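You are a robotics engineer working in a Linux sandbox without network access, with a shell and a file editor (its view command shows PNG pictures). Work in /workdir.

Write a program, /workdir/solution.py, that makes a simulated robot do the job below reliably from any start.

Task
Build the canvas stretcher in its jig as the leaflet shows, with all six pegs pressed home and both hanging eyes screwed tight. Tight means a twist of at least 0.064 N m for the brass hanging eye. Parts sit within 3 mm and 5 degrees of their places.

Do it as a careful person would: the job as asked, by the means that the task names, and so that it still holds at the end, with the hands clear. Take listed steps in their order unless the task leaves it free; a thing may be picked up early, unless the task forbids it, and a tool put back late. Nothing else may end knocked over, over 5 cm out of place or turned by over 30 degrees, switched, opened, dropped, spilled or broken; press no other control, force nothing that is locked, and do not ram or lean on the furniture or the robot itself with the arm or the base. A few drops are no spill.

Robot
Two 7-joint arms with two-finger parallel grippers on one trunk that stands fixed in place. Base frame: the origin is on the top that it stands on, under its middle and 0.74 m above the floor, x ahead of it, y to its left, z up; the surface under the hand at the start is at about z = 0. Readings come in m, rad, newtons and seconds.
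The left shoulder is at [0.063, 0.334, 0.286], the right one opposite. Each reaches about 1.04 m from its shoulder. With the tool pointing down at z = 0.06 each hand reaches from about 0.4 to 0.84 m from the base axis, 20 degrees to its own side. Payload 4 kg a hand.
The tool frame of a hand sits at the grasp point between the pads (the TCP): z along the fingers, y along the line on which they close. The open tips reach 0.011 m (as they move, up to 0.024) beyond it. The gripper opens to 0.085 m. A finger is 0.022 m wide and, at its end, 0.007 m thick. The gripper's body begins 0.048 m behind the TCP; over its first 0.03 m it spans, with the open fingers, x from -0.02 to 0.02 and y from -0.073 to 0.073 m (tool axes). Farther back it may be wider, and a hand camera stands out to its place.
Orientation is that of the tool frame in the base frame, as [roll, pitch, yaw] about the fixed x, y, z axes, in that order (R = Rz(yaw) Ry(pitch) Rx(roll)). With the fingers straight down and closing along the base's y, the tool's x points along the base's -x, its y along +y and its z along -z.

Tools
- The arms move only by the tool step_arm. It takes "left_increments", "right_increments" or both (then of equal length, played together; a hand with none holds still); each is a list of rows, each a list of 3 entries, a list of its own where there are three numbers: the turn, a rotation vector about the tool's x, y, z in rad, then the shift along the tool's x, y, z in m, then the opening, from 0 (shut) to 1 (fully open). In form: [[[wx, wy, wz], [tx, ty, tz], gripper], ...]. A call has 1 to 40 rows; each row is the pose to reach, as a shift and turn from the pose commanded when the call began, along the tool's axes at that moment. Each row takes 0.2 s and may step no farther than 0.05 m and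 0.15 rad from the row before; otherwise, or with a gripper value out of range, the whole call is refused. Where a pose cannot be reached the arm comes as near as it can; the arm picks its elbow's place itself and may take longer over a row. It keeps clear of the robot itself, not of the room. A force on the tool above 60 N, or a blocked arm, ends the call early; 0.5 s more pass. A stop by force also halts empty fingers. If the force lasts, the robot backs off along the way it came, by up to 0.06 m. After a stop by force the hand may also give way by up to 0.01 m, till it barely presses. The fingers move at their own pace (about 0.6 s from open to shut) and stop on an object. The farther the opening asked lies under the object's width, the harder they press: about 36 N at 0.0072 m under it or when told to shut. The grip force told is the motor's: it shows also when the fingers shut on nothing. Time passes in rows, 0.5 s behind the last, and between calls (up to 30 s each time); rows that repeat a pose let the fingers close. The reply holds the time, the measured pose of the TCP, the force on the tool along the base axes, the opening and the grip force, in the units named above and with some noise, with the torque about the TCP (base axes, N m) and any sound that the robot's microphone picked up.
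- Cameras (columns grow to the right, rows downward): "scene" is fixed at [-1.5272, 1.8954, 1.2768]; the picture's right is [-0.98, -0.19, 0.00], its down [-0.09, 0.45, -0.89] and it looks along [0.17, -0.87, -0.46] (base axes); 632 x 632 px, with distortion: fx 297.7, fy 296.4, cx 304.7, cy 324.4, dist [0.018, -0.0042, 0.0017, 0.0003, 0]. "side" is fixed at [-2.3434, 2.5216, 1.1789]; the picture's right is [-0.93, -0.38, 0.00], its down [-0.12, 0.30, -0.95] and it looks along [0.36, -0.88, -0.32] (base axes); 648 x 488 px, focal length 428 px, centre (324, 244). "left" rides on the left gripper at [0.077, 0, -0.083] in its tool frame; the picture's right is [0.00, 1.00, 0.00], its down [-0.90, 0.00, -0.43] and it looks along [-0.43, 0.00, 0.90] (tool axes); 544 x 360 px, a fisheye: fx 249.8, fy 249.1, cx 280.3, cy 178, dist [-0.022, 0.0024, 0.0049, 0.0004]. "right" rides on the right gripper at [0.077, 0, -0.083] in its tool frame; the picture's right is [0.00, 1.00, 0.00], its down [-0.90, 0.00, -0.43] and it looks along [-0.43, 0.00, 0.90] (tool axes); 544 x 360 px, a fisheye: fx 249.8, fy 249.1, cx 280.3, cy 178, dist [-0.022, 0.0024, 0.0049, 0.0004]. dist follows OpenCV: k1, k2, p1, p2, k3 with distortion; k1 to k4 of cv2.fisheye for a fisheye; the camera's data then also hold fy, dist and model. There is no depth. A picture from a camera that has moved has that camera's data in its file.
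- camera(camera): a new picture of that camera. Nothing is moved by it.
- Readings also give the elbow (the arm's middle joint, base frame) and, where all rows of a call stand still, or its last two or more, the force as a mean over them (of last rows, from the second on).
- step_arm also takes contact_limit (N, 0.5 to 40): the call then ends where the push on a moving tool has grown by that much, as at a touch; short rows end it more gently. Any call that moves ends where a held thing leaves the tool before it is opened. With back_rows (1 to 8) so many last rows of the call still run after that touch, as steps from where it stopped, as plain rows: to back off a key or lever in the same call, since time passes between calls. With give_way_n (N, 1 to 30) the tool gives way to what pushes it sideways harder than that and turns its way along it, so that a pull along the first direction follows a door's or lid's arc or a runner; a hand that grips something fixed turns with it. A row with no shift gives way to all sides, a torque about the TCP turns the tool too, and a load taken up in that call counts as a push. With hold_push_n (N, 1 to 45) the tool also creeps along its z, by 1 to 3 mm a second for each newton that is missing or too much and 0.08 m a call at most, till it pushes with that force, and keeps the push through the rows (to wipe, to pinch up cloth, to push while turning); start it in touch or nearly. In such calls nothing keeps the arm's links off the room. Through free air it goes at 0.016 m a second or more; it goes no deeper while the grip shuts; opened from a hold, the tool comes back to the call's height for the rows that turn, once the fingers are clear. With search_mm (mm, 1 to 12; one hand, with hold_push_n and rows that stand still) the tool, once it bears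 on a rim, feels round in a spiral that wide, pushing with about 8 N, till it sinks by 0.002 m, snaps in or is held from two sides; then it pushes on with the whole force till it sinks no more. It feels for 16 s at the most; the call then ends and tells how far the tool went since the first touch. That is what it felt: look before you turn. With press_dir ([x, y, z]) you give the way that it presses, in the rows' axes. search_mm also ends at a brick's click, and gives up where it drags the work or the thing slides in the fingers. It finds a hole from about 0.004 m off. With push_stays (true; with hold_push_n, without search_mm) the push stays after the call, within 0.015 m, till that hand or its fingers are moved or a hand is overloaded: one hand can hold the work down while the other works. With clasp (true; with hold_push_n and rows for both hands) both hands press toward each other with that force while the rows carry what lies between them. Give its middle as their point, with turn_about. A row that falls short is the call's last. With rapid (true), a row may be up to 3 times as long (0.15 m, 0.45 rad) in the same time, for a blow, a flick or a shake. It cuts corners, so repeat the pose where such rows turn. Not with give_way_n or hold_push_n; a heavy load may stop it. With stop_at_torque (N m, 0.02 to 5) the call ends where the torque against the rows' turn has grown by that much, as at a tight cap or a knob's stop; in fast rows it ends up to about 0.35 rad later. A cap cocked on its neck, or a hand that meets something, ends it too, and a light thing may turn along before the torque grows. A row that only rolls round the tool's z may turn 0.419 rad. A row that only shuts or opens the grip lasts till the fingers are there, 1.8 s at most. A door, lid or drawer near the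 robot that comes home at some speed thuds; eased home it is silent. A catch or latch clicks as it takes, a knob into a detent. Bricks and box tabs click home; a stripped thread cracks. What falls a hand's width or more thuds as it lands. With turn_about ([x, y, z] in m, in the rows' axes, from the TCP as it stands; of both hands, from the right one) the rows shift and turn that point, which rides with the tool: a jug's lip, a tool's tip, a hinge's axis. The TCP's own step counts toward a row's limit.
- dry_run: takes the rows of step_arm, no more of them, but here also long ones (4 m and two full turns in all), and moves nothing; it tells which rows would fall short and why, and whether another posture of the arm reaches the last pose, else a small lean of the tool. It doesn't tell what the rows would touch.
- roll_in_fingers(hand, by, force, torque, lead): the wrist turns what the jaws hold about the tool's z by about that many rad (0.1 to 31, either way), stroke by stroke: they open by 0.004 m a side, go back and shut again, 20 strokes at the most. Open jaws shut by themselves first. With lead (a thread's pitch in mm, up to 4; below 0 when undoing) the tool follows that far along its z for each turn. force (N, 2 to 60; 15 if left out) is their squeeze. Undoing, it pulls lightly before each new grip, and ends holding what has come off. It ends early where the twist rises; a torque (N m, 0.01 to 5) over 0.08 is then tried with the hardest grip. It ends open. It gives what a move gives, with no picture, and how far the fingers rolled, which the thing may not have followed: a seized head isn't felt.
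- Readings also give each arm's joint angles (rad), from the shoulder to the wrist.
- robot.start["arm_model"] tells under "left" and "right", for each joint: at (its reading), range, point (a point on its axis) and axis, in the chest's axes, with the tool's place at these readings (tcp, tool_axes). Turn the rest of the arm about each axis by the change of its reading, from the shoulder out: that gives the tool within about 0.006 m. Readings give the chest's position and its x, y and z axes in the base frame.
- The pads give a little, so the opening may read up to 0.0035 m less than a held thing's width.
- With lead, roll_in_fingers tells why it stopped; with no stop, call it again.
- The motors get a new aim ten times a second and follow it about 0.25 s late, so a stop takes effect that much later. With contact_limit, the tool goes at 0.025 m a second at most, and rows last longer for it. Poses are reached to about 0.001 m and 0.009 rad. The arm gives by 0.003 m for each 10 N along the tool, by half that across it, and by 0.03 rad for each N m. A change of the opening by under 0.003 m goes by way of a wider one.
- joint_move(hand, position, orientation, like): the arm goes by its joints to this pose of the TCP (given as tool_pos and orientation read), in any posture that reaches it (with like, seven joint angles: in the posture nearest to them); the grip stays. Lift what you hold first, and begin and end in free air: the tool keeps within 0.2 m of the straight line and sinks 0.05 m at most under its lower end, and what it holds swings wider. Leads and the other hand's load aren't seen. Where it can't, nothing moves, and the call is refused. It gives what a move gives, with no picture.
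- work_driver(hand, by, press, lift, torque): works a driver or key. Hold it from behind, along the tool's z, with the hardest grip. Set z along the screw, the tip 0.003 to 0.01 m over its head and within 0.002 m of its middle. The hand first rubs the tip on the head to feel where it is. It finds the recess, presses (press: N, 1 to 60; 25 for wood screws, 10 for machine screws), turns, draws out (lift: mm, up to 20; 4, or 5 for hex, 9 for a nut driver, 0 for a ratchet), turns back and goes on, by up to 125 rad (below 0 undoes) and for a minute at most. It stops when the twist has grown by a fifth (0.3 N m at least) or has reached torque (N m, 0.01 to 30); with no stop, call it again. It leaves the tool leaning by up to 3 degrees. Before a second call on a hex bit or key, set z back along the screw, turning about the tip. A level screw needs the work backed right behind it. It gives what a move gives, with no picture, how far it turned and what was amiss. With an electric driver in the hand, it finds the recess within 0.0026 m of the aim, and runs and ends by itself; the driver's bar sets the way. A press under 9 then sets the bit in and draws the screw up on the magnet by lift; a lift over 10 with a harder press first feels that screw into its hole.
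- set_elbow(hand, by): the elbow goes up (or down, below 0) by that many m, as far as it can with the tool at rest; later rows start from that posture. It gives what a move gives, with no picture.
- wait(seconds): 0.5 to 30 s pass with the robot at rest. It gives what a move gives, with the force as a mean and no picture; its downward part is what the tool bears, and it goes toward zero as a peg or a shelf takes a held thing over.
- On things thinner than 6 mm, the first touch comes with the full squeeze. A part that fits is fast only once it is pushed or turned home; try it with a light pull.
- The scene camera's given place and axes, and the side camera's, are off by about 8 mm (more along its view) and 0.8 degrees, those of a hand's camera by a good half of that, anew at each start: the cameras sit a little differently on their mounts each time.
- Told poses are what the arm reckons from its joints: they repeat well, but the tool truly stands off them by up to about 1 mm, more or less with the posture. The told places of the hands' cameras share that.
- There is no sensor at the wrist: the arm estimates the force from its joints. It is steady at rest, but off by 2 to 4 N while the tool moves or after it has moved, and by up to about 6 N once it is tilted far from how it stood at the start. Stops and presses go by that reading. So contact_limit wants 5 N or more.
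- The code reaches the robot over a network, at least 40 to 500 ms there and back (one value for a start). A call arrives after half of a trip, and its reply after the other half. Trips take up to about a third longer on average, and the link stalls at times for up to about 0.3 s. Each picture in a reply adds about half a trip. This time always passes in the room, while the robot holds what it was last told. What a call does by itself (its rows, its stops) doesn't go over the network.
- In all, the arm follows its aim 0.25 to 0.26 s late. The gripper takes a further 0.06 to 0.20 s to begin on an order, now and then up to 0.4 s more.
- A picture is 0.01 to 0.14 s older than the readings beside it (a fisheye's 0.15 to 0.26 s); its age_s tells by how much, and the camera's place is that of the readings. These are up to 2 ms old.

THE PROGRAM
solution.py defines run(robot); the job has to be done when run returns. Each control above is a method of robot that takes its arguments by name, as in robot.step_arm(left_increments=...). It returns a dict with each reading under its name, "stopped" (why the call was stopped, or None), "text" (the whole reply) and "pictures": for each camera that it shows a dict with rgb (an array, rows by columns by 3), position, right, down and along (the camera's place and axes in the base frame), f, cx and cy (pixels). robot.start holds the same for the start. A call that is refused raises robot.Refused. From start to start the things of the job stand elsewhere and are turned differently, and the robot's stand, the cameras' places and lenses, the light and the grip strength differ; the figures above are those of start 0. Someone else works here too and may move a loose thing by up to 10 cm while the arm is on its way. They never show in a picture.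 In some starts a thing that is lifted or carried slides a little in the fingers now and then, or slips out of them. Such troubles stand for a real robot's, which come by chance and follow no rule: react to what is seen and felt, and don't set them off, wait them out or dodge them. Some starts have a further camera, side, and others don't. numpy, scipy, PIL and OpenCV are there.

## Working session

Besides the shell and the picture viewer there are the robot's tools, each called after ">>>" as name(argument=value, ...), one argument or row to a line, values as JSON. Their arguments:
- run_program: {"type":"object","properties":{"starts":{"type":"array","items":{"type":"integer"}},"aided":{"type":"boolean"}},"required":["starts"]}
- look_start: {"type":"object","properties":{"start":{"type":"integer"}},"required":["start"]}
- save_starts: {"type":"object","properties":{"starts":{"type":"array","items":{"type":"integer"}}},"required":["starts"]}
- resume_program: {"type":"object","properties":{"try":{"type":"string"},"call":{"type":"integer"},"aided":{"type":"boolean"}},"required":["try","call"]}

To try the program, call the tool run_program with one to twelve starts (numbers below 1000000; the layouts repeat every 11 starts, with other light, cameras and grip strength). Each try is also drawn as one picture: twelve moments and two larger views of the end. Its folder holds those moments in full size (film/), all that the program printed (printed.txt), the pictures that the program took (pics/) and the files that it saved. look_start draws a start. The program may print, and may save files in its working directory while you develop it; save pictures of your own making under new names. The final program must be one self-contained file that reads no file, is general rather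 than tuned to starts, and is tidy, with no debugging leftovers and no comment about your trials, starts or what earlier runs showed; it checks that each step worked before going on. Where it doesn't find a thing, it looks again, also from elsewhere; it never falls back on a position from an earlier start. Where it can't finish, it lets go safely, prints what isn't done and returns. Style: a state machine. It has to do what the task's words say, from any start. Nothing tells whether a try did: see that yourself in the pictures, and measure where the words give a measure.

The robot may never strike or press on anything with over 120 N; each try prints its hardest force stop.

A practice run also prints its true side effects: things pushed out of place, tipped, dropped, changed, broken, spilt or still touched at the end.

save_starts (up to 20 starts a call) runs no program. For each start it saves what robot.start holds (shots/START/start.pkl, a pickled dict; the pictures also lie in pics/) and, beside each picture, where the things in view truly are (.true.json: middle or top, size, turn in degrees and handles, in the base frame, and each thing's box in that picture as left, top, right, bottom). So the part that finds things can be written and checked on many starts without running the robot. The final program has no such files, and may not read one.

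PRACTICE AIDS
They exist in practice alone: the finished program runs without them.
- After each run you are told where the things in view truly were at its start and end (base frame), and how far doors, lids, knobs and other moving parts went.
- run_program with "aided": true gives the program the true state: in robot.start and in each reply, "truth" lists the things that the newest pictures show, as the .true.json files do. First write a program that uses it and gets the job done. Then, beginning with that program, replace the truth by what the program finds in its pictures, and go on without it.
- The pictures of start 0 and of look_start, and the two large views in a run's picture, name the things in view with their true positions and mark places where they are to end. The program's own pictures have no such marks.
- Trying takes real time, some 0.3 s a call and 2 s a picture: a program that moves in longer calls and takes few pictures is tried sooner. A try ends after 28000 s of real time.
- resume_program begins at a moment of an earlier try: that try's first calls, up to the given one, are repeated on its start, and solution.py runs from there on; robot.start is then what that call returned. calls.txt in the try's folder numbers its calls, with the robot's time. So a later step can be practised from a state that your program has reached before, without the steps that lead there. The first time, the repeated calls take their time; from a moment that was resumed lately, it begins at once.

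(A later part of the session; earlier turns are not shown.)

```bash
cd /workdir && cat dev/s9_job.py
```

```text
# ------------------------------------------------------------------------------------- the job

PATIENCE = 20           # setbacks after which the job is given up
PEG_TOP = FRAME_TOP - SHANK[PEG] + PEG.size[2]
WEDGE_FORCE = 15        # N, for a tip that has found its hole but rubs on the rim
PITCH, THREAD_TURNS = 0.00165, 3
TWIST = 0.12            # N m, well above what counts as tight
ROUND_THE_RING = 0.034  # an opening in which an eye's ring can turn freely
LAST_LOOKS = [(-70, 0.28), (70, 0.28), (0, 0.38)]   # yaw in degrees and distance; the hand stays at the last

# A peg is pushed, if need be harder, and then round about, which slides a frame off a fence that it rides on.
PUSHES = [dict(hold_push_n=25), dict(hold_push_n=40), dict(hold_push_n=25, search_mm=4)]

# Where a bar is tried round its seen seat: mm along it, mm across it and degrees. There is a new
# look before each row.
BAR_PROBES = [[(0, 0, 0), (1.2, 0, 0), (-1.2, 0, 0), (0, 1, 0), (0, -1, 0)],
              [(0, 0, 0), (0, 0, 0.35), (0, 0, -0.35), (2.4, 0, 0), (-2.4, 0, 0), (3.6, 0, 0), (-3.6, 0, 0)],
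              grid((0, 1.2, -1.2, 2.4, -2.4), (0, 1, -1), [0]), grid((0, 1.2, -1.2), (0, 1, -1), (0.35, -0.35))]

# Where a tip is tried round the seen hole, in mm: along the camera's view, in which a single
# picture tells least, and across it. There is a new look before each row.
PROBES = [[(0, 0), (1.5, 0), (-1.5, 0), (0, 1.3), (0, -1.3)],
          [(0, 0), (3, 0), (-3, 0), (1.5, 1.3), (1.5, -1.3), (-1.5, 1.3), (-1.5, -1.3)],
          [(0, 0), (4.5, 0), (-4.5, 0), (3, 1.3), (3, -1.3), (-3, 1.3), (-3, -1.3)]]


class Job:
    """The state machine. Each state is a method that returns the next state, or raises Trouble.

    It begins with survey. Every way below ends in choose again, which takes the next step:
        a bar:          plan -> pick -> lay_bar -> check_bar
        a peg or eye:   examine -> plan -> pick -> (right_eye) -> insert, then press or screw
        hard to grip:   plan -> pick -> set_down, or drag -> survey
        all in place:   inspect, and from there to finish if nothing is in doubt
    Trouble leads to recover, and to survey if the bench has changed; too much of it to give_up.
    """

    def __init__(self, robot):
        self.scene = Scene()
        self.hands = Hands(robot, self.scene)
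        self.first_views = [self.hands.view_of(arm, robot.start) for arm in (self.hands.arm, self.hands.other)]
        self.thing = self.grasp = self.seat = self.last_trouble = None
        self.setbacks = 0
        self.outdated = True        # whether the bench has to be surveyed before the next step
        self.tried_spots, self.tried_grasps = [], []
        self.turned = dict.fromkeys(HOLES, 0.0)
        self.gone_over = set()
        self.chance = np.random.default_rng(0)

    def run(self):
        state = self.survey
        while state:
            try:
                state = state()
            except Trouble as trouble:
                print(f"{state.__name__}: {trouble}")
                self.note(trouble)
                state = self.recover if self.setbacks < PATIENCE else self.give_up

    def note(self, trouble):
        self.setbacks += 1
        self.outdated |= isinstance(trouble, Surprise) or str(trouble) == str(self.last_trouble)
        self.last_trouble = trouble
        if self.thing:
            self.tried_spots.append(self.thing.centre)
        if self.grasp:
            self.tried_grasps.append(self.grasp.pose)

    def survey(self):
        """Looks over the bench with both hands; after setbacks from other places, and into the corners."""
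        hands, views, self.first_views = self.hands, self.first_views, []
        self.thing = self.grasp = None
        stray = np.array([0.04, 0.04, 25, 8]) * (self.setbacks > 0)
        for arm in (hands.arm, hands.other):
            hands.use(arm)
            spots = np.array(SURVEY[arm.name] + (CORNERS[arm.name] if self.setbacks >= 2 else []))
            hands.survey(views, spots + stray * self.chance.uniform(-1, 1, spots.shape))
        self.scene.read(views)
        self.outdated = False
        return self.choose

    def choose(self):
        """Takes the leaflet's next step, and the thing to do it with."""
        scene, self.thing, self.grasp = self.scene, None, None
        if self.outdated:
            return self.survey
        to_do = [seat for seat in SEATS if seat not in scene.done]
        if not to_do:
            return self.inspect
        kind = to_do[0].kind
        self.seat = next((seat for seat in to_do if seat.kind is kind and seat in scene.filled), None)
        if self.seat:
            return self.check_bar if kind not in SHANK else self.press if kind is PEG else self.screw
        things = scene.loose_ones(kind)
        if not things and self.setbacks:
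            things = [thing for thing in scene.hints if thing.kind is kind and not self.tries_at(thing)]
        if not things:
            raise Surprise(f"no {kind.name} is to be seen")
        self.thing = min(things, key=self.later)
        if self.tries_at(self.thing) % 3 == 2 and not scene.in_board(self.thing):
            return self.drag
        return self.examine if kind in SHANK else self.plan

    def later(self, thing):
        """Things go first that lie on the jig or on others, that showed well and were seldom tried in vain."""
        return self.tries_at(thing) - 3 * self.scene.on_jig(thing) - 20 * thing.centre[2] - thing.quality

    def tries_at(self, thing):
        return sum(np.linalg.norm(spot - thing.centre) < 0.015 for spot in self.tried_spots)

    def drag(self):
        """Slides a thing that was twice tried in vain to where it has more room."""
        hands, thing = self.hands, self.thing
        way, goals, costs = plan_drag(self.scene, Planner(hands.arm, hands.other, self.scene.boxes(thing), 0), thing)
        goal = goals[hands.hover(hands.nearest(thing.centre), 0, goals, costs)]
        arm = hands.arm
        if arm.touch_down(goal, 0.004) > 0.005:
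            raise Surprise(f"something is in the way at the {thing.kind.name}")
        arm.go(moved(arm.aim, way), step=0.004, hold_push_n=8, press_dir=(-goal[2, :3]).tolist())
        arm.rise(HOVER)
        self.tried_spots.append(thing.centre)
        return self.survey

    def examine(self):
        """Looks closely from two sides at how a small part lies."""
        scene, hands, part = self.scene, self.hands, self.thing
        hands.use(hands.nearest(part.centre)[0])
        views = []
        for _ in range(2):
            views.append(hands.look(*close_views(part, scene.boxes(part), views)))
        expected = part in scene.loose
        scene.forget(part)
        scene.follow(views)
        seen = find_part(views, part.kind, part.centre, scene.boxes(), 0.02)
        if seen is None or seen.quality < SURE or not scene.may_be_loose(seen):
            raise (Surprise if expected else Trouble)(f"the {part.kind.name} is not where it was seen")
        self.thing = scene.settled(views, seen)
        scene.loose.append(self.thing)
        return self.plan

    def plan(self):
        """Finds a grasp; a thing that cannot go in as it can be gripped is laid aside first."""
        hands, thing = self.hands, self.thing
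        for arm in hands.nearest(thing.centre):
            hands.use(arm)
            for direct in (True, False) if thing.kind in SHANK else (thing.kind in ON_SIDE,):
                self.grasp = plan_grasp(self.scene, arm, hands.other, thing, direct, self.tried_grasps)
                if self.grasp:
                    self.seat = self.grasp.seat
                    return self.pick
        raise Trouble(f"no hand gets at the {thing.kind.name}")

    def pick(self):
        """Looks once more from above, grips and lifts."""
        scene, hands, arm, grasp, kind = self.scene, self.hands, self.hands.arm, self.grasp, self.thing.kind
        arm.set_gap(grasp.gap)
        arm.travel(hands.planner(), grasp.posture, raised(grasp.pose, HOVER))
        seen = scene.seen_again(hands.snap(), grasp.thing, self.thing)
        grasp.thing, grasp.pose = seen, seen.pose @ inverse(grasp.held.pose)
        arm.go(raised(grasp.pose, 0.03))
        if arm.touch_down(just_above := raised(grasp.pose, 0.005)) < 0.002:
            arm.settle(just_above, 0.0008)
            arm.touch_down(grasp.pose, 0.003 if kind is EYE else 0.001)
        if arm.pose[2, 3] > grasp.pose[2, 3] + 0.003:
            raise Surprise(f"something is in the way at the {kind.name}")
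        arm.set_gap(0)
        if not hands.grips(grasp.width):
            arm.set_gap(grasp.gap)
            raise (Trouble if kind in SHANK else Surprise)(f"the fingers missed the {kind.name}")
        off = (inverse(arm.pose) @ grasp.pose)[:3, 3]
        hands.held = grasp.held.carried(frame(off * [1, 0, 1]))
        scene.forget(self.thing)
        if arm.rise(HOVER) or not hands.grips(grasp.width):
            raise Surprise(f"the {kind.name} did not come up")
        if self.seat is None:
            return self.set_down
        return self.right_eye if askew(hands.held) else self.insert if kind in SHANK else self.lay_bar

    def right_eye(self):
        """Turns an eye that was gripped lying so that it points along the fingers."""
        hands = self.hands
        for _ in range(3):
            way = righting_way(self.scene, hands.planner(), hands.held)
            if way is None:
                raise NoWay("the hand cannot get to the brace to right the eye")
            best, start, posture = way
            hands.arm.travel(hands.planner(), posture, start)
            self.scene.follow([hands.regard()], hands.load.boxes)
            if hands.arm.go(*righting_paths(self.scene.jig.pose, hands.held)[best], step=0.008, contact_limit=20):
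                raise Trouble("the eye was lost or caught at the brace")
            hands.held = in_line(hands.held)
            hands.regard((0, 20, -20, -45, -70, -95))
            if not askew(hands.held):
                return self.insert
        raise Trouble("the eye does not turn in the fingers")

    def lay_bar(self):
        """Lowers the bar, trying round the seen place until it sinks all the way into its seat."""
        scene, hands, arm = self.scene, self.hands, self.hands.arm
        width = self.seat.kind.width
        for probes in BAR_PROBES:
            hands.bring(width, self.seat)
            goal = min(seat_goals(scene, hands.held, self.seat)[0], key=lambda goal: swing_between(goal, arm.pose))
            place, height = scene.place(self.seat).pose, 0.014
            arm.go(raised(goal, ABOVE_SEAT))
            for forth, aside, yaw in probes:
                spot = place @ level(0.001 * forth, 0.001 * aside, 0, yaw * DEG) @ inverse(place) @ goal
                arm.settle(raised(spot, height), swing=0.004, tries=3)
                height = arm.touch_down(spot, 0.003)
                if not hands.grips(width):
                    raise Trouble(f"the {self.seat.kind.name} has slipped in the fingers")
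                if height < 0.0022:
                    hands.let_go(width + RELEASE)
                    scene.filled[self.seat] = self.seat
                    return self.check_bar
                arm.rise(0.003)
                height += 0.003
                if height > 0.0155:     # higher than on a fence: the bar has shifted in the fingers
                    break
            arm.rise(ABOVE_SEAT - height)
        raise Surprise(f"the {self.seat.kind.name} does not sink into its seat")

    def check_bar(self):
        """Looks from the side, where a bar that rides up on something shows."""
        place = self.scene.place(self.seat)
        sides = heading(place.pose[:3, 1]) + np.array([0, np.pi])
        view = self.hands.look(*views_about(place.centre, 0.26, sides, 30 * DEG))
        self.scene.follow([view])
        if not self.scene.bar_in([view], self.seat):
            raise Surprise(f"the {place.kind.name} does not lie in its seat")
        self.scene.done.add(self.seat)
        return self.choose

    def insert(self):
        """Stands the peg or eye in its hole, trying round the seen place until the tip sinks in."""
        scene, hands, arm, kind = self.scene, self.hands, self.hands.arm, self.seat.kind
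        for probes in PROBES:
            goal, ahead = self.aim_at_hole(hands.bring(kind.width, self.seat))
            for forth, aside in probes:
                spot = moved(goal, 0.001 * (forth * ahead + aside * np.cross(Z, ahead)))
                arm.settle(raised(spot, 0.003))
                depth = -arm.touch_down(spot, SET_IN[kind] + 0.001)
                if 0.001 < depth < 0.006:
                    depth = -arm.touch_down(spot, SET_IN[kind] + 0.001, WEDGE_FORCE)
                if not hands.grips(kind.width):
                    raise Trouble(f"the {kind.name} has slipped in the fingers")
                if depth > 0.005:
                    scene.fill(self.seat, hands.let_go(kind.width + RELEASE))
                    self.turned[self.seat] = 0.0
                    return self.choose
                arm.rise(0.003 + max(depth, 0))
                goal = raised(goal, max(-depth, 0))
                if depth > 0.0025:      # the part may have given way in the fingers
                    break
            arm.rise(ABOVE_HOLE - 0.003)
        raise Trouble(f"the {kind.name} does not go into its hole")

    def aim_at_hole(self, view):
        """The tool pose that puts the tip on the hole, and the level direction of the view. A picture
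        shows on which lines of sight tip and hole lie; a touch beside the hole tells where on them."""
        scene, hands, arm = self.scene, self.hands, self.hands.arm
        mouth, sight = scene.hole_in(view, self.seat, hands.load.boxes), unit(hands.load.pose[:3, 3] - view.eye)
        goal = level(*mouth, heading(hands.load.pose[:3, 0])) @ inverse(hands.held.pose)
        beside = moved(goal, np.copysign(0.012, -self.seat.pose[0, 3]) * scene.jig.pose[:3, 0])
        arm.go(raised(beside, 0.008))
        early = arm.touch_down(beside, 0.008)
        arm.rise(0.004)
        if abs(early) > 0.006:
            raise Surprise(f"the {self.seat.kind.name} does not meet the frame where it should")
        farther = -early * sight[2] / (sight[2] ** 2 + 0.1)
        return moved(goal, early * Z - farther * sight * [1, 1, 0]), unit(sight * [1, 1, 0])

    def hover_over_hole(self, gap, height, yaws):
        """Brings an upright hand above the hole, from where it can come down to this height."""
        hands, (x, y, _) = self.hands, self.scene.place(self.seat).centre
        hands.hover((hands.arm, hands.other), gap, np.array([level(x, y, height, yaw) @ DOWN for yaw in yaws]))

    def standing_part(self, views):
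        part = self.scene.part_in(views, self.seat)
        if part is None:
            self.scene.empty(self.seat)
            raise Surprise(f"the {self.seat.kind.name} does not stand in its hole")
        return part

    def press(self):
        """Pushes the peg home with the shut finger tips."""
        scene, hands = self.scene, self.hands
        self.hover_over_hole(0, PEG_TOP + tip_reach(0), FULL_TURN)
        arm, view = hands.arm, hands.snap()
        self.standing_part([view])
        x, y, _ = scene.hole_in(view, self.seat)
        goal = frame((x, y, PEG_TOP + tip_reach(0)), arm.aim[:3, :3])
        arm.go(raised(goal, 0.016))
        arm.touch_down(goal, 0.002)
        for push in PUSHES:
            arm.go(arm.aim, rest=8, **push)
            proud = arm.pose[2, 3] - goal[2, 3]
            if proud < (0.0015 if "snap" in arm.readings["text"] else 0):
                break
        arm.rise(HOVER)
        if not -0.004 < proud < 0.0015:
            raise Trouble(f"the peg's head stands {1000 * proud:.0f} mm off its home")
        scene.filled[self.seat] = self.seat
        scene.done.add(self.seat)
        return self.choose

    def screw(self):
        """Turns the eye in by half turns, then in short strokes until the twist has risen."""
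        goal = self.straddle_eye()
        arm, seat, stroke = self.hands.arm, self.seat, 0.0
        while self.turned[seat] < 2 * np.pi * (THREAD_TURNS + 3):
            free = 2 * np.pi * THREAD_TURNS - 1.0 - self.turned[seat]
            by = min(free, np.pi) if free > 0.5 else 0.5
            if stroke + by > np.pi + 0.7:
                arm.set_gap(ROUND_THE_RING)
                arm.roll(-np.pi)
                stroke -= np.pi
                arm.settle(self.ring_grip(goal) @ turn(stroke * Z), 0.0008, tries=1)
            before, grip = arm.pose, dict(torque=0.08) if free > 0.5 else dict(torque=TWIST, force=30)
            reply = arm.call("roll_in_fingers", hand=arm.name, by=by, lead=1000 * PITCH, **grip)
            arm.aim, arm.opening = arm.pose, arm.gap
            gained = by + rotvec_of((inverse(before @ turn(by * Z)) @ arm.pose)[:3, :3])[2]
            stroke, self.turned[seat] = stroke + gained, self.turned[seat] + max(gained, 0.5)
            if "twist at the wrist rose" in reply["text"] and grip["torque"] == TWIST:
                arm.set_gap(ROUND_THE_RING)
                arm.rise(HOVER)
                self.scene.fill(seat, Thing(EYE, level(*self.scene.place(seat).pose[:3, 3], heading(arm.pose[:3, 0]))))
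                self.scene.done.add(seat)
                return self.choose
        self.turned[seat] = 0.0
        arm.set_gap(ROUND_THE_RING)
        raise Trouble("the eye turns without getting tight")

    def ring_grip(self, pose):
        """The pose at the height at which the pads cover the ring, as far in as the eye is now."""
        depth = min(SET_IN[EYE] + PITCH * self.turned[self.seat] / (2 * np.pi), SHANK[EYE])
        return raised(pose, FRAME_TOP - depth + EYE.hold - 0.006 + tip_reach(0) - pose[2, 3])

    def straddle_eye(self):
        """Sets the open jaws round the ring, on the eye's axis, with the wrist wound back."""
        scene, hands = self.scene, self.hands
        yaw = heading(scene.filled[self.seat].carried(scene.jig.pose).pose[:3, 0])
        self.hover_over_hole(ROUND_THE_RING, self.ring_grip(DOWN)[2, 3], (yaw, yaw + np.pi))
        arm, views = hands.arm, [hands.snap()]
        wound_back = hands.arm.wrist_roll < 0
        arm.roll(np.pi if wound_back else -np.pi)
        views.append(hands.snap())
        if wound_back:
            arm.roll(-np.pi)
        eye = self.standing_part(views)
        mouth = np.mean([scene.hole_in(view, self.seat) for view in views], 0)
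        goal = min((self.ring_grip(level(*mouth, heading(eye.pose[:3, 0]) + half) @ DOWN) for half in (0, np.pi)),
                   key=lambda goal: swing_between(goal, arm.pose))
        arm.go(raised(goal, 0.03))
        if arm.touch_down(goal) > 0.003:
            raise Trouble("something is in the way at the eye")
        arm.settle(goal)
        return goal

    def set_down(self):
        """Lays the thing on a free spot, where it can be gripped better; an upright bar is put back."""
        hands, arm, grasp = self.hands, self.hands.arm, self.grasp
        self.outdated |= hands.held.kind in ON_SIDE.values()
        try:
            if hands.held.kind not in ON_SIDE:
                goal = hands.carry(grasp.width, None)
            else:
                goal = grasp.thing.pose @ inverse(hands.held.pose)
                hands.reach(raised(goal, HOVER)[None], ends=goal[None])
        except NoWay:
            goal, self.outdated = hands.straight_down(), True
        arm.touch_down(goal, 0.002)
        if arm.gap < 0.002:
            raise Surprise(f"the {hands.held.kind.name} has slipped out of the fingers")
        self.scene.loose.append(hands.let_go(min(grasp.gap, grasp.width + RELEASE)))
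        self.setbacks += 0.5
        return self.choose

    def recover(self):
        """Gets the hand clear, and empty."""
        hands = self.hands
        hands.get_clear()
        if hands.held and hands.arm.gap > 0.002:
            return self.set_down
        if hands.held:
            hands.held, self.outdated = None, True
        return self.choose

    def inspect(self):
        """Looks over the built frame; a peg or eye that does not show as home is gone over once more."""
        scene, hands = self.scene, self.hands
        hands.arm.set_gap(FULL_GAP)
        views = [hands.look(*views_about(scene.jig.centre + 0.06 * compass(yaw * DEG), reach, [yaw * DEG], 20 * DEG))
                 for yaw, reach in LAST_LOOKS]
        scene.follow(views)
        doubted = {hole for hole in HOLES if not scene.part_in(views, hole, 0.003)} - self.gone_over
        scene.done -= doubted
        self.gone_over |= doubted
        return self.choose if doubted else self.finish

    def finish(self):
        print("The stretcher is built: bars seated, six pegs pressed home, both eyes tight.")

    def give_up(self):
        """Sets down what the hand holds, gets clear and tells what is left to do."""
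        hands = self.hands
        with contextlib.suppress(Trouble):
            if hands.held:
                hands.arm.touch_down(hands.straight_down())
                hands.let_go(hands.arm.gap + RELEASE)
            hands.get_clear()
            hands.park()
        left = [seat.kind.name for seat in SEATS if seat not in self.scene.done]
        counted = [f"{left.count(name)} x {name}" for name in dict.fromkeys(left)]
        print("Not done:", ", ".join(counted) or "the last look at the frame")


def run(robot):
    Job(robot).run()
```

```bash
cd /workdir && cat dev/s2_arm.py
```

```text
# ------------------------------------------------------------------------------------- the arms

FULL_GAP = 0.085
FINGER_HALF_WIDTH = 0.011
JOINT_MARGIN = np.array([0.05, 0.05, 0.05, 0.03, 0.05, 0.04, 0.06])
LEAST_ELBOW_BEND = 0.3
COLUMN_RADIUS = 0.048
TOUCH_FORCE = 6
POLE = [slab(np.eye(4), (-0.2, 0.025), (-0.025, 0.025), (0, 0.9)),
        slab(np.eye(4), (-0.09, 0.078), (-0.055, 0.055), (0, 0.115))]


def tip_reach(gap):
    """How far the finger tips stand beyond the TCP: they swing forward as they close."""
    link = 0.057
    return 0.024 - link + np.sqrt(link ** 2 - (gap / 2 - 0.005) ** 2)


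def finger_points(gap):
    """Points on the outside of both finger ends, in the tool frame."""
    rows = [(x, side * (gap / 2 + back * thickness), tip_reach(gap) - depth)
            for depth, thickness in ((0, 0.007), (0.004, 0.007), (0.009, 0.008), (0.015, 0.012),
                                     (0.024, 0.013), (0.034, 0.014))
            for x in np.linspace(-FINGER_HALF_WIDTH, FINGER_HALF_WIDTH, 4)
            for back in (0, 1) for side in (-1, 1)]
    return np.array(rows)


def hand_balls(gap, tips=True):
    """The hand from its finger tips to the wrist, as rows of x, y, z, radius in the tool frame."""
    tip = tip_reach(gap)
    one_side = [(0, gap / 2 + 0.008, tip - 0.044, 0.014), (0, gap / 2 + 0.018, tip - 0.056, 0.017),
                (0, 0.044 + 0.17 * gap, -0.062, 0.019), (0, 0.05 + 0.08 * gap, -0.078, 0.019),
                (0, 0.014, -0.076, 0.03), (0.06, 0.024, -0.155, 0.026)]
    if tips:
        one_side += [(x, gap / 2 + 0.004, tip - depth, 0.006)
                     for x in (-0.006, 0.006) for depth in (0.005, 0.022)]
    balls = [(x, side * y, z, r) for x, y, z, r in one_side for side in (-1, 1)]
    balls += [(0, 0, z, 0.04) for z in np.arange(-0.12, -0.29, -0.032)]
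    balls += [(-0.038, 0, -0.102, 0.027), (0.082, 0, -0.101, 0.022), (0.052, 0, -0.118, 0.012)]
    return np.array(balls)


def place_balls(poses, balls):
    return balls[:, :3] @ poses[:, :3, :3].transpose(0, 2, 1) + poses[:, None, :3, 3]


def box_clearance(centres, radii, boxes):
    """For each set of balls, the least gap to any of the boxes."""
    least = np.full(len(centres), 1.0)
    for box in boxes:
        least = np.minimum(least, (box.distance(centres) - radii).min(1))
    return least


def ball_clearance(centres, radii, others, other_radii):
    """For each set of balls, the least gap to its (or the one) set of other balls."""
    squares = ((centres ** 2).sum(-1)[..., None] + (others ** 2).sum(-1)[..., None, :]
               - 2 * centres @ np.swapaxes(others, -1, -2))
    return (np.sqrt(np.maximum(squares, 0)) - radii[:, None] - other_radii).min((1, 2))


class Chain:
    """Kinematics of one arm; every method takes a batch of postures."""

    LINK_RADII = np.array([0.058] * 8 + [0.048] * 6)

    def __init__(self, model, chest):
        self.rest = np.array(model["at"])
        self.low, self.high = np.array(model["range"]).T + [JOINT_MARGIN, -JOINT_MARGIN]
        self.low[3] = LEAST_ELBOW_BEND
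        self.points = np.array(model["point"]) + chest
        self.axes = unit(model["axis"])
        self.tool = frame(model["tcp"] + chest, Rotation.from_matrix(np.array(model["tool_axes"]).T).as_matrix())
        self.foot = self.points[0] * [1, 1, 0]
        self.column = grid([self.foot[0]], [self.foot[1]], np.linspace(0, self.points[1, 2], 13), [COLUMN_RADIUS])

    def forward(self, postures):
        """Tool poses, and a point on and the direction of each joint's axis."""
        change = np.atleast_2d(postures) - self.rest
        poses = np.tile(np.eye(4), (len(change), 1, 1))
        points, axes = np.zeros((2, len(change), 7, 3))
        for j, (point, axis) in enumerate(zip(self.points, self.axes)):
            points[:, j] = poses[:, :3, :3] @ point + poses[:, :3, 3]
            axes[:, j] = poses[:, :3, :3] @ axis
            twist = np.zeros((4, 4))
            twist[:3, :3] = np.cross(np.eye(3), axis)
            twist[:3, 3] = np.cross(point, axis)
            a = change[:, j, None, None]
            poses = poses @ (np.eye(4) + np.sin(a) * twist + (1 - np.cos(a)) * (twist @ twist))
        return poses @ self.tool, points, axes

    def solve(self, goals, seeds, rounds=25):
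        """Postures near the seeds that reach the goals, and which of them do."""
        postures = np.clip(seeds, self.low, self.high)
        for _ in range(rounds):
            poses, points, axes = self.forward(postures)
            error = np.c_[goals[:, :3, 3] - poses[:, :3, 3],
                          0.3 * rotvec_of(goals[:, :3, :3] @ poses[:, :3, :3].transpose(0, 2, 1))]
            reached = np.linalg.norm(error, axis=1) < 0.001
            if reached.all():
                break
            slopes = np.concatenate([np.cross(axes, poses[:, None, :3, 3] - points), 0.3 * axes], 2)
            for _ in range(2):
                square = slopes.transpose(0, 2, 1) @ slopes + 1e-4 * np.eye(6)
                step = (slopes @ np.linalg.solve(square, error[..., None]))[..., 0]
                slopes[((postures >= self.high) & (step > 0)) | ((postures <= self.low) & (step < 0))] = 0
            step /= np.maximum(1, np.abs(step).max(1, keepdims=True) / 0.4)
            postures = np.clip(postures + step, self.low, self.high)
        return postures, reached

    def links(self, points):
        """Centres of the balls that stand for the upper arm and the forearm."""
        shoulder, elbow, wrist = points[:, 1, None], points[:, 3, None], points[:, 5, None]
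        return np.concatenate([shoulder + np.linspace(0, 1, 8)[:, None] * (elbow - shoulder),
                               elbow + np.linspace(1 / 6, 1, 6)[:, None] * (wrist - elbow)], 1)

    def body(self, posture):
        """The column, the links and the open hand as rows of x, y, z, radius."""
        poses, points, _ = self.forward(posture)
        hand, links = hand_balls(FULL_GAP), np.c_[self.links(points)[0], self.LINK_RADII]
        return np.r_[self.column, links, np.c_[place_balls(poses, hand)[0], hand[:, 3]]]

    def seeds(self, goals, count):
        """For each goal, rough elbow-up postures that face it, with elbow and wrist varied."""
        wrists = goals[:, :3, 3] - 0.3 * goals[:, :3, 2] - self.points[1]
        facing = np.arctan2(wrists[:, 1], wrists[:, 0]) * np.sign(self.axes[0, 2])
        spread = np.random.default_rng(0).uniform(-1, 1, (count, 7))
        seeds = np.tile([0, 0.6, 0, 1.6, 0, 0.9, 0] + spread * [0.3, 0.3, 1.3, 0.4, 1.2, 0.7, 2.8], (len(goals), 1, 1))
        seeds[..., 0] += facing[:, None]
        return seeds


class Planner:
    """Finds postures and joint paths for one arm that keep clear of the robot and of the room."""

    TRAVEL_MARGIN = 0.012
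    MARGIN = 0.008

    def __init__(self, arm, other, boxes, gap, load=None):
        """load: balls (in the tool frame) of what the hand carries."""
        self.arm, self.chain, self.boxes = arm, arm.chain, boxes
        self.tall = [box for box in boxes if box.top > 0.08]
        self.carrying = load is not None
        self.balls = hand_balls(gap) if load is None else np.r_[hand_balls(gap), load]
        robot = np.r_[arm.chain.column, other.chain.body(other.posture)]
        self.robot, self.robot_radii = robot[:, :3], robot[:, 3]

    def body_clearance(self, poses, points):
        """The least gap from the arm to the robot itself, and from its links to the room."""
        hand, links, radii = place_balls(poses, self.balls), self.chain.links(points), self.balls[:, 3]
        own = len(self.chain.column)
        gaps = [ball_clearance(hand, radii, self.robot, self.robot_radii),
                ball_clearance(hand, radii, links[:, :6], Chain.LINK_RADII[:6]),
                ball_clearance(links, Chain.LINK_RADII, self.robot[own:], self.robot_radii[own:]) - 0.015,
                box_clearance(np.concatenate([hand, links], 1), np.r_[radii, Chain.LINK_RADII], POLE),
                box_clearance(links, Chain.LINK_RADII, self.tall) - 0.01,
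                (links[..., 2] - Chain.LINK_RADII).min(1) - 0.07]
        return np.min(gaps, 0)

    def clearance(self, postures):
        poses, points, _ = self.chain.forward(postures)
        hand, radii = place_balls(poses, self.balls), self.balls[:, 3]
        return np.min([self.body_clearance(poses, points), box_clearance(hand, radii, self.boxes),
                       (hand[..., 2] - radii).min(1)], 0)

    def hand_clearance(self, poses, gaps):
        """The least gap from the hand alone to what is low, true to the finger tips, and beyond the
        margin to what is tall."""
        whole, body = hand_balls(max(gaps)), hand_balls(max(gaps), tips=False)
        centres, columns = place_balls(poses, whole), slice(2 * len(self.chain.column))
        least = np.minimum(ball_clearance(centres, whole[:, 3], self.robot[columns], self.robot_radii[columns]),
                           box_clearance(centres, whole[:, 3], self.tall + POLE)) - self.MARGIN
        tips = place_balls(poses, np.vstack([finger_points(gap) for gap in gaps]))
        for points, radii in ((tips, 0), (place_balls(poses, body), body[:, 3] + 0.003)):
            least = np.minimum(least, (points[..., 2] - radii).min(1))
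            for box in self.boxes:
                if box.distance(points[:, ::7]).min() < np.max(radii) + 0.04:
                    alive = least > 0
                    least[alive] = np.minimum(least[alive], box_clearance(points[alive], radii, [box]))
        return least

    def postures(self, starts, ends=None, near=None, count=10):
        """For each start pose, the best posture from which the tool can go straight on to the end
        pose, and its cost (infinite where there is none). Where room is scarce, it tries more seeds."""
        if not len(starts):
            return np.zeros((0, 7)), np.zeros(0)
        near = self.arm.posture if near is None else near
        seeds = self.chain.seeds(starts, count)
        seeds[:, 0] = near
        postures, good = self.chain.solve(np.repeat(starts, count, 0), seeds.reshape(-1, 7))
        index = np.flatnonzero(good)
        cost = np.full(len(postures), np.inf)
        if len(index):
            first = last = postures[index]
            room = self.clearance(first)
            fine = room > self.MARGIN
            if ends is not None:
                last, reached = self.chain.solve(ends[index // count], first, 12)
                poses, points, _ = self.chain.forward(last)
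                room = np.minimum(room, self.body_clearance(poses, points))
                steady = np.abs(last - first).max(1) < 0.8 + swing_between(starts[0], ends[0])
                fine &= reached & steady & (room > self.MARGIN)
            slack = np.min([np.minimum(q - self.chain.low, self.chain.high - q) for q in (first, last)], 0)
            costs = (0.3 * np.abs(first - near).max(1) + 0.05 * np.abs(first - near).sum(1)
                     + np.exp(-slack / 0.08).sum(1) + np.exp(-room / 0.012)
                     + 0.5 * np.maximum(np.abs(first[:, [2, 4]]) - 1.6, 0).sum(1)
                     + 2 * np.maximum(0.25 - last[:, 5], 0)
                     + sum(4 * np.exp(-np.abs(first - posture).max(1) / 0.3) for posture in self.arm.shunned))
            cost[index] = np.where(fine, costs, np.inf)
            if not fine.any() and count < 30:
                return self.postures(starts, ends, near, 5 * count)
        best = cost.reshape(-1, count).argmin(1) + count * np.arange(len(starts))
        return postures[best], cost[best]

    def route(self, goal):
        """Postures to pass through on the way to the goal posture."""
        start = self.arm.posture
        ends = np.array([start, goal])
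        end_room = np.minimum(self.clearance(ends), self.TRAVEL_MARGIN) - 0.002
        end_heights = self.chain.forward(ends)[0][:, 2, 3]

        def clear(a, b, ceiling=1.0):
            way = np.linspace(a, b, int(np.abs(b - a).max() / 0.025) + 2)
            away = np.abs(way[:, None] - ends).max(2)
            needed = np.minimum(self.TRAVEL_MARGIN, (end_room + 0.03 * away).min(1))
            tool = self.chain.forward(way)[0][:, :3, 3]
            sag = min(tool[0, 2], tool[-1, 2]) - tool[:, 2].min()
            bow = np.linalg.norm(tool - np.linspace(tool[0], tool[-1], len(tool)), axis=1).max()
            return (sag < 0.04 and bow < 0.15 and tool[:, 2].max() < ceiling
                    and (self.clearance(way) > needed).all())

        for rise in (0.03, 0.07, 0.15) if self.carrying else (1.0,):
            ceiling = end_heights.max() + rise
            if clear(start, goal, ceiling):
                return [goal]
            for path in self.bowed_paths(start, goal, min(rise, 0.12) - 0.015):
                if all(clear(a, b, ceiling) for a, b in zip(path, path[1:])):
                    return self.shortened(path, lambda a, b: clear(a, b, ceiling))
        return self.shortened(self.random_path(start, goal, clear), clear)

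    def bowed_paths(self, start, goal, rise):
        """Paths on which the tool keeps its attitude and bows up and aside from the straight line."""
        a, b = self.chain.forward([start, goal])[0]
        shares = np.linspace(0, 1, int(max(np.abs(goal - start).max() / 0.35, distance(a, b) / 0.08)) + 3)[1:-1]
        seeds = start + np.outer(shares, goal - start)
        swung = self.chain.forward(seeds)[0]
        aside = np.cross(Z, unit((b - a)[:3, 3] * [1, 1, 0]))
        for offset, up in itertools.product((0, 0.06, -0.06, 0.13, -0.13, 0.2, -0.2), (rise / 2, rise)):
            goals = [along((1 - t) * a[:3, 3] + t * b[:3, 3] + np.sin(np.pi * t) * offset * aside + up * Z,
                           (1 - t) * a[:3, 2] + t * b[:3, 2], pose[:3, 1]) for t, pose in zip(shares, swung)]
            postures, reached = self.chain.solve(np.array(goals), seeds, 15)
            path = [start, *postures[reached], goal]
            if np.abs(np.diff(path, axis=0)).max() < 1.2:
                yield path

    def random_path(self, start, goal, clear):
        """Two trees of postures grow from both ends until they meet."""
        rng = np.random.default_rng(1)
        trees = [[[start]], [[goal]]]
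        for attempt in range(400):
            middle = start + rng.random() * (goal - start)
            target = np.clip(middle + rng.normal(0, 0.3 + attempt / 400, 7), self.chain.low, self.chain.high)
            tips = []
            for tree in trees[::1 if attempt % 2 else -1]:
                branch = min(tree, key=lambda path: np.linalg.norm(path[-1] - target))
                while (step := np.abs(target - branch[-1]).max()) > 1e-9:
                    following = branch[-1] + (target - branch[-1]) * min(1, 0.5 / step)
                    if not clear(branch[-1], following):
                        break
                    branch = branch + [following]
                    tree.append(branch)
                target = branch[-1]
                tips.append(branch)
            if np.allclose(tips[0][-1], tips[1][-1]):
                from_start, from_goal = tips[::1 if attempt % 2 else -1]
                return from_start + from_goal[-2::-1]
        raise NoWay(f"no clear path for the {self.arm.name} arm")

    @staticmethod
    def shortened(path, clear):
        """The path without its start and without the postures that it can do without."""
        kept, i = [], 0
        while i < len(path) - 1:
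            i = next(j for j in range(len(path) - 1, i, -1) if j == i + 1 or clear(path[i], path[j]))
            kept.append(path[i])
        return kept


class Arm:
    """One arm with its gripper and camera: sends the calls and keeps track of what was commanded."""

    def __init__(self, robot, name, readings):
        self.robot, self.name, self.readings = robot, name, readings
        self.chain = Chain(robot.start["arm_model"][name], np.array(robot.start["chest position"]))
        self.aim = self.pose
        self.opening = self.gap
        self.camera_fix, self.cast = np.zeros(6), None
        self.shunned = []       # postures to which there was no way

    @property
    def pose(self):
        axes = Rotation.from_euler("xyz", self.readings[self.name + "_orientation"]).as_matrix()
        return frame(self.readings[self.name + "_tool_pos"], axes)

    @property
    def posture(self):
        return np.array(self.readings[self.name + "_joint angles"])

    @property
    def gap(self):
        return self.readings[self.name + "_finger_gap"]

    @property
    def wrist_roll(self):
        """How far the last joint is turned about the tool's z."""
        return self.posture[6] * np.sign(self.chain.axes[6] @ self.chain.tool[:3, 2])

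    def call(self, control, **arguments):
        try:
            reply = getattr(self.robot, control)(**arguments)
        except self.robot.Refused as refusal:
            raise NoWay(f"{control} was refused: {refusal}") from None
        self.readings.update(reply)
        return reply

    def go(self, *goals, step=0.02, rest=0, **options):
        """Straight through the goals, then still for so many rows. Returns what stopped it, if anything."""
        rows, last, opening = [], self.aim, float(np.clip(self.opening / FULL_GAP, 0, 1))
        for goal in goals:
            count = int(max(distance(last, goal) / step, swing_between(last, goal) / 0.14)) + 1
            for share in np.arange(1, count + 1) / count:
                row = inverse(self.aim) @ between(last, goal, share)
                rows.append([rotvec_of(row[:3, :3]).tolist(), row[:3, 3].tolist(), opening])
            last = goal
        reply = self.call("step_arm", **{self.name + "_increments": rows + rows[-1:] * rest}, **options)
        limited = "out of reach" in reply["text"]
        self.aim = self.pose if reply["stopped"] or limited or "hold_push_n" in options else last
        fell_short = distance(self.pose, last) > 0.003 or swing_between(self.pose, last) > 0.05
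        if limited and fell_short and not reply["stopped"]:
            raise NoWay(f"the {self.name} arm is at the end of its reach")
        return reply["stopped"]

    def touch_down(self, goal, beyond=0.0, force=TOUCH_FORCE):
        """Gently down to the goal or beyond, or till it touches. Returns how far above the goal it ends.
        The joints' friction can pass for a touch, so a very early stop is tried once more."""
        for _ in range(2):
            start, step = self.pose, max(0.002, distance(self.aim, goal) / 25)
            stopped = self.go(raised(goal, -beyond), step=step, contact_limit=force)
            height = self.pose[2, 3] - goal[2, 3]
            if not stopped or force > TOUCH_FORCE or (distance(start, self.pose) > 0.0012 and height < 0.015):
                break
        return height

    def rise(self, height):
        with contextlib.suppress(NoWay):
            return self.go(raised(self.aim, height))

    def roll(self, by):
        with contextlib.suppress(NoWay):
            self.go(self.aim @ turn(by / 2 * Z), self.aim @ turn(by * Z))

    def settle(self, goal, within=0.0005, swing=0.015, tries=2):
        """Goes to the goal and takes up what the joints leave over."""
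        self.go(goal, rest=1)
        for _ in range(tries):
            if distance(self.pose, goal) < within and swing_between(self.pose, goal) < swing:
                break
            self.go(between(self.aim, self.aim @ inverse(self.pose) @ goal, 0.7), rest=1)

    def set_gap(self, gap):
        if gap != self.opening:
            self.opening = gap
            self.go(self.aim)

    def swing(self, posture, pose=None):
        """By the joints to the posture, or to the pose in the posture nearest to it."""
        pose = self.chain.forward(posture)[0][0] if pose is None else pose
        reply = self.call("joint_move", hand=self.name, position=pose[:3, 3].tolist(), like=posture.tolist(),
                          orientation=Rotation.from_matrix(pose[:3, :3]).as_euler("xyz").tolist())
        self.aim = self.pose if reply["stopped"] else pose
        if reply["stopped"]:
            raise Trouble(reply["stopped"])

    def travel(self, planner, posture, pose=None):
        try:
            *waypoints, last = planner.route(posture)
            for waypoint in waypoints:
                self.swing(waypoint)
            self.swing(last, pose)
        except NoWay:
            self.shunned.append(posture)
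            raise
```

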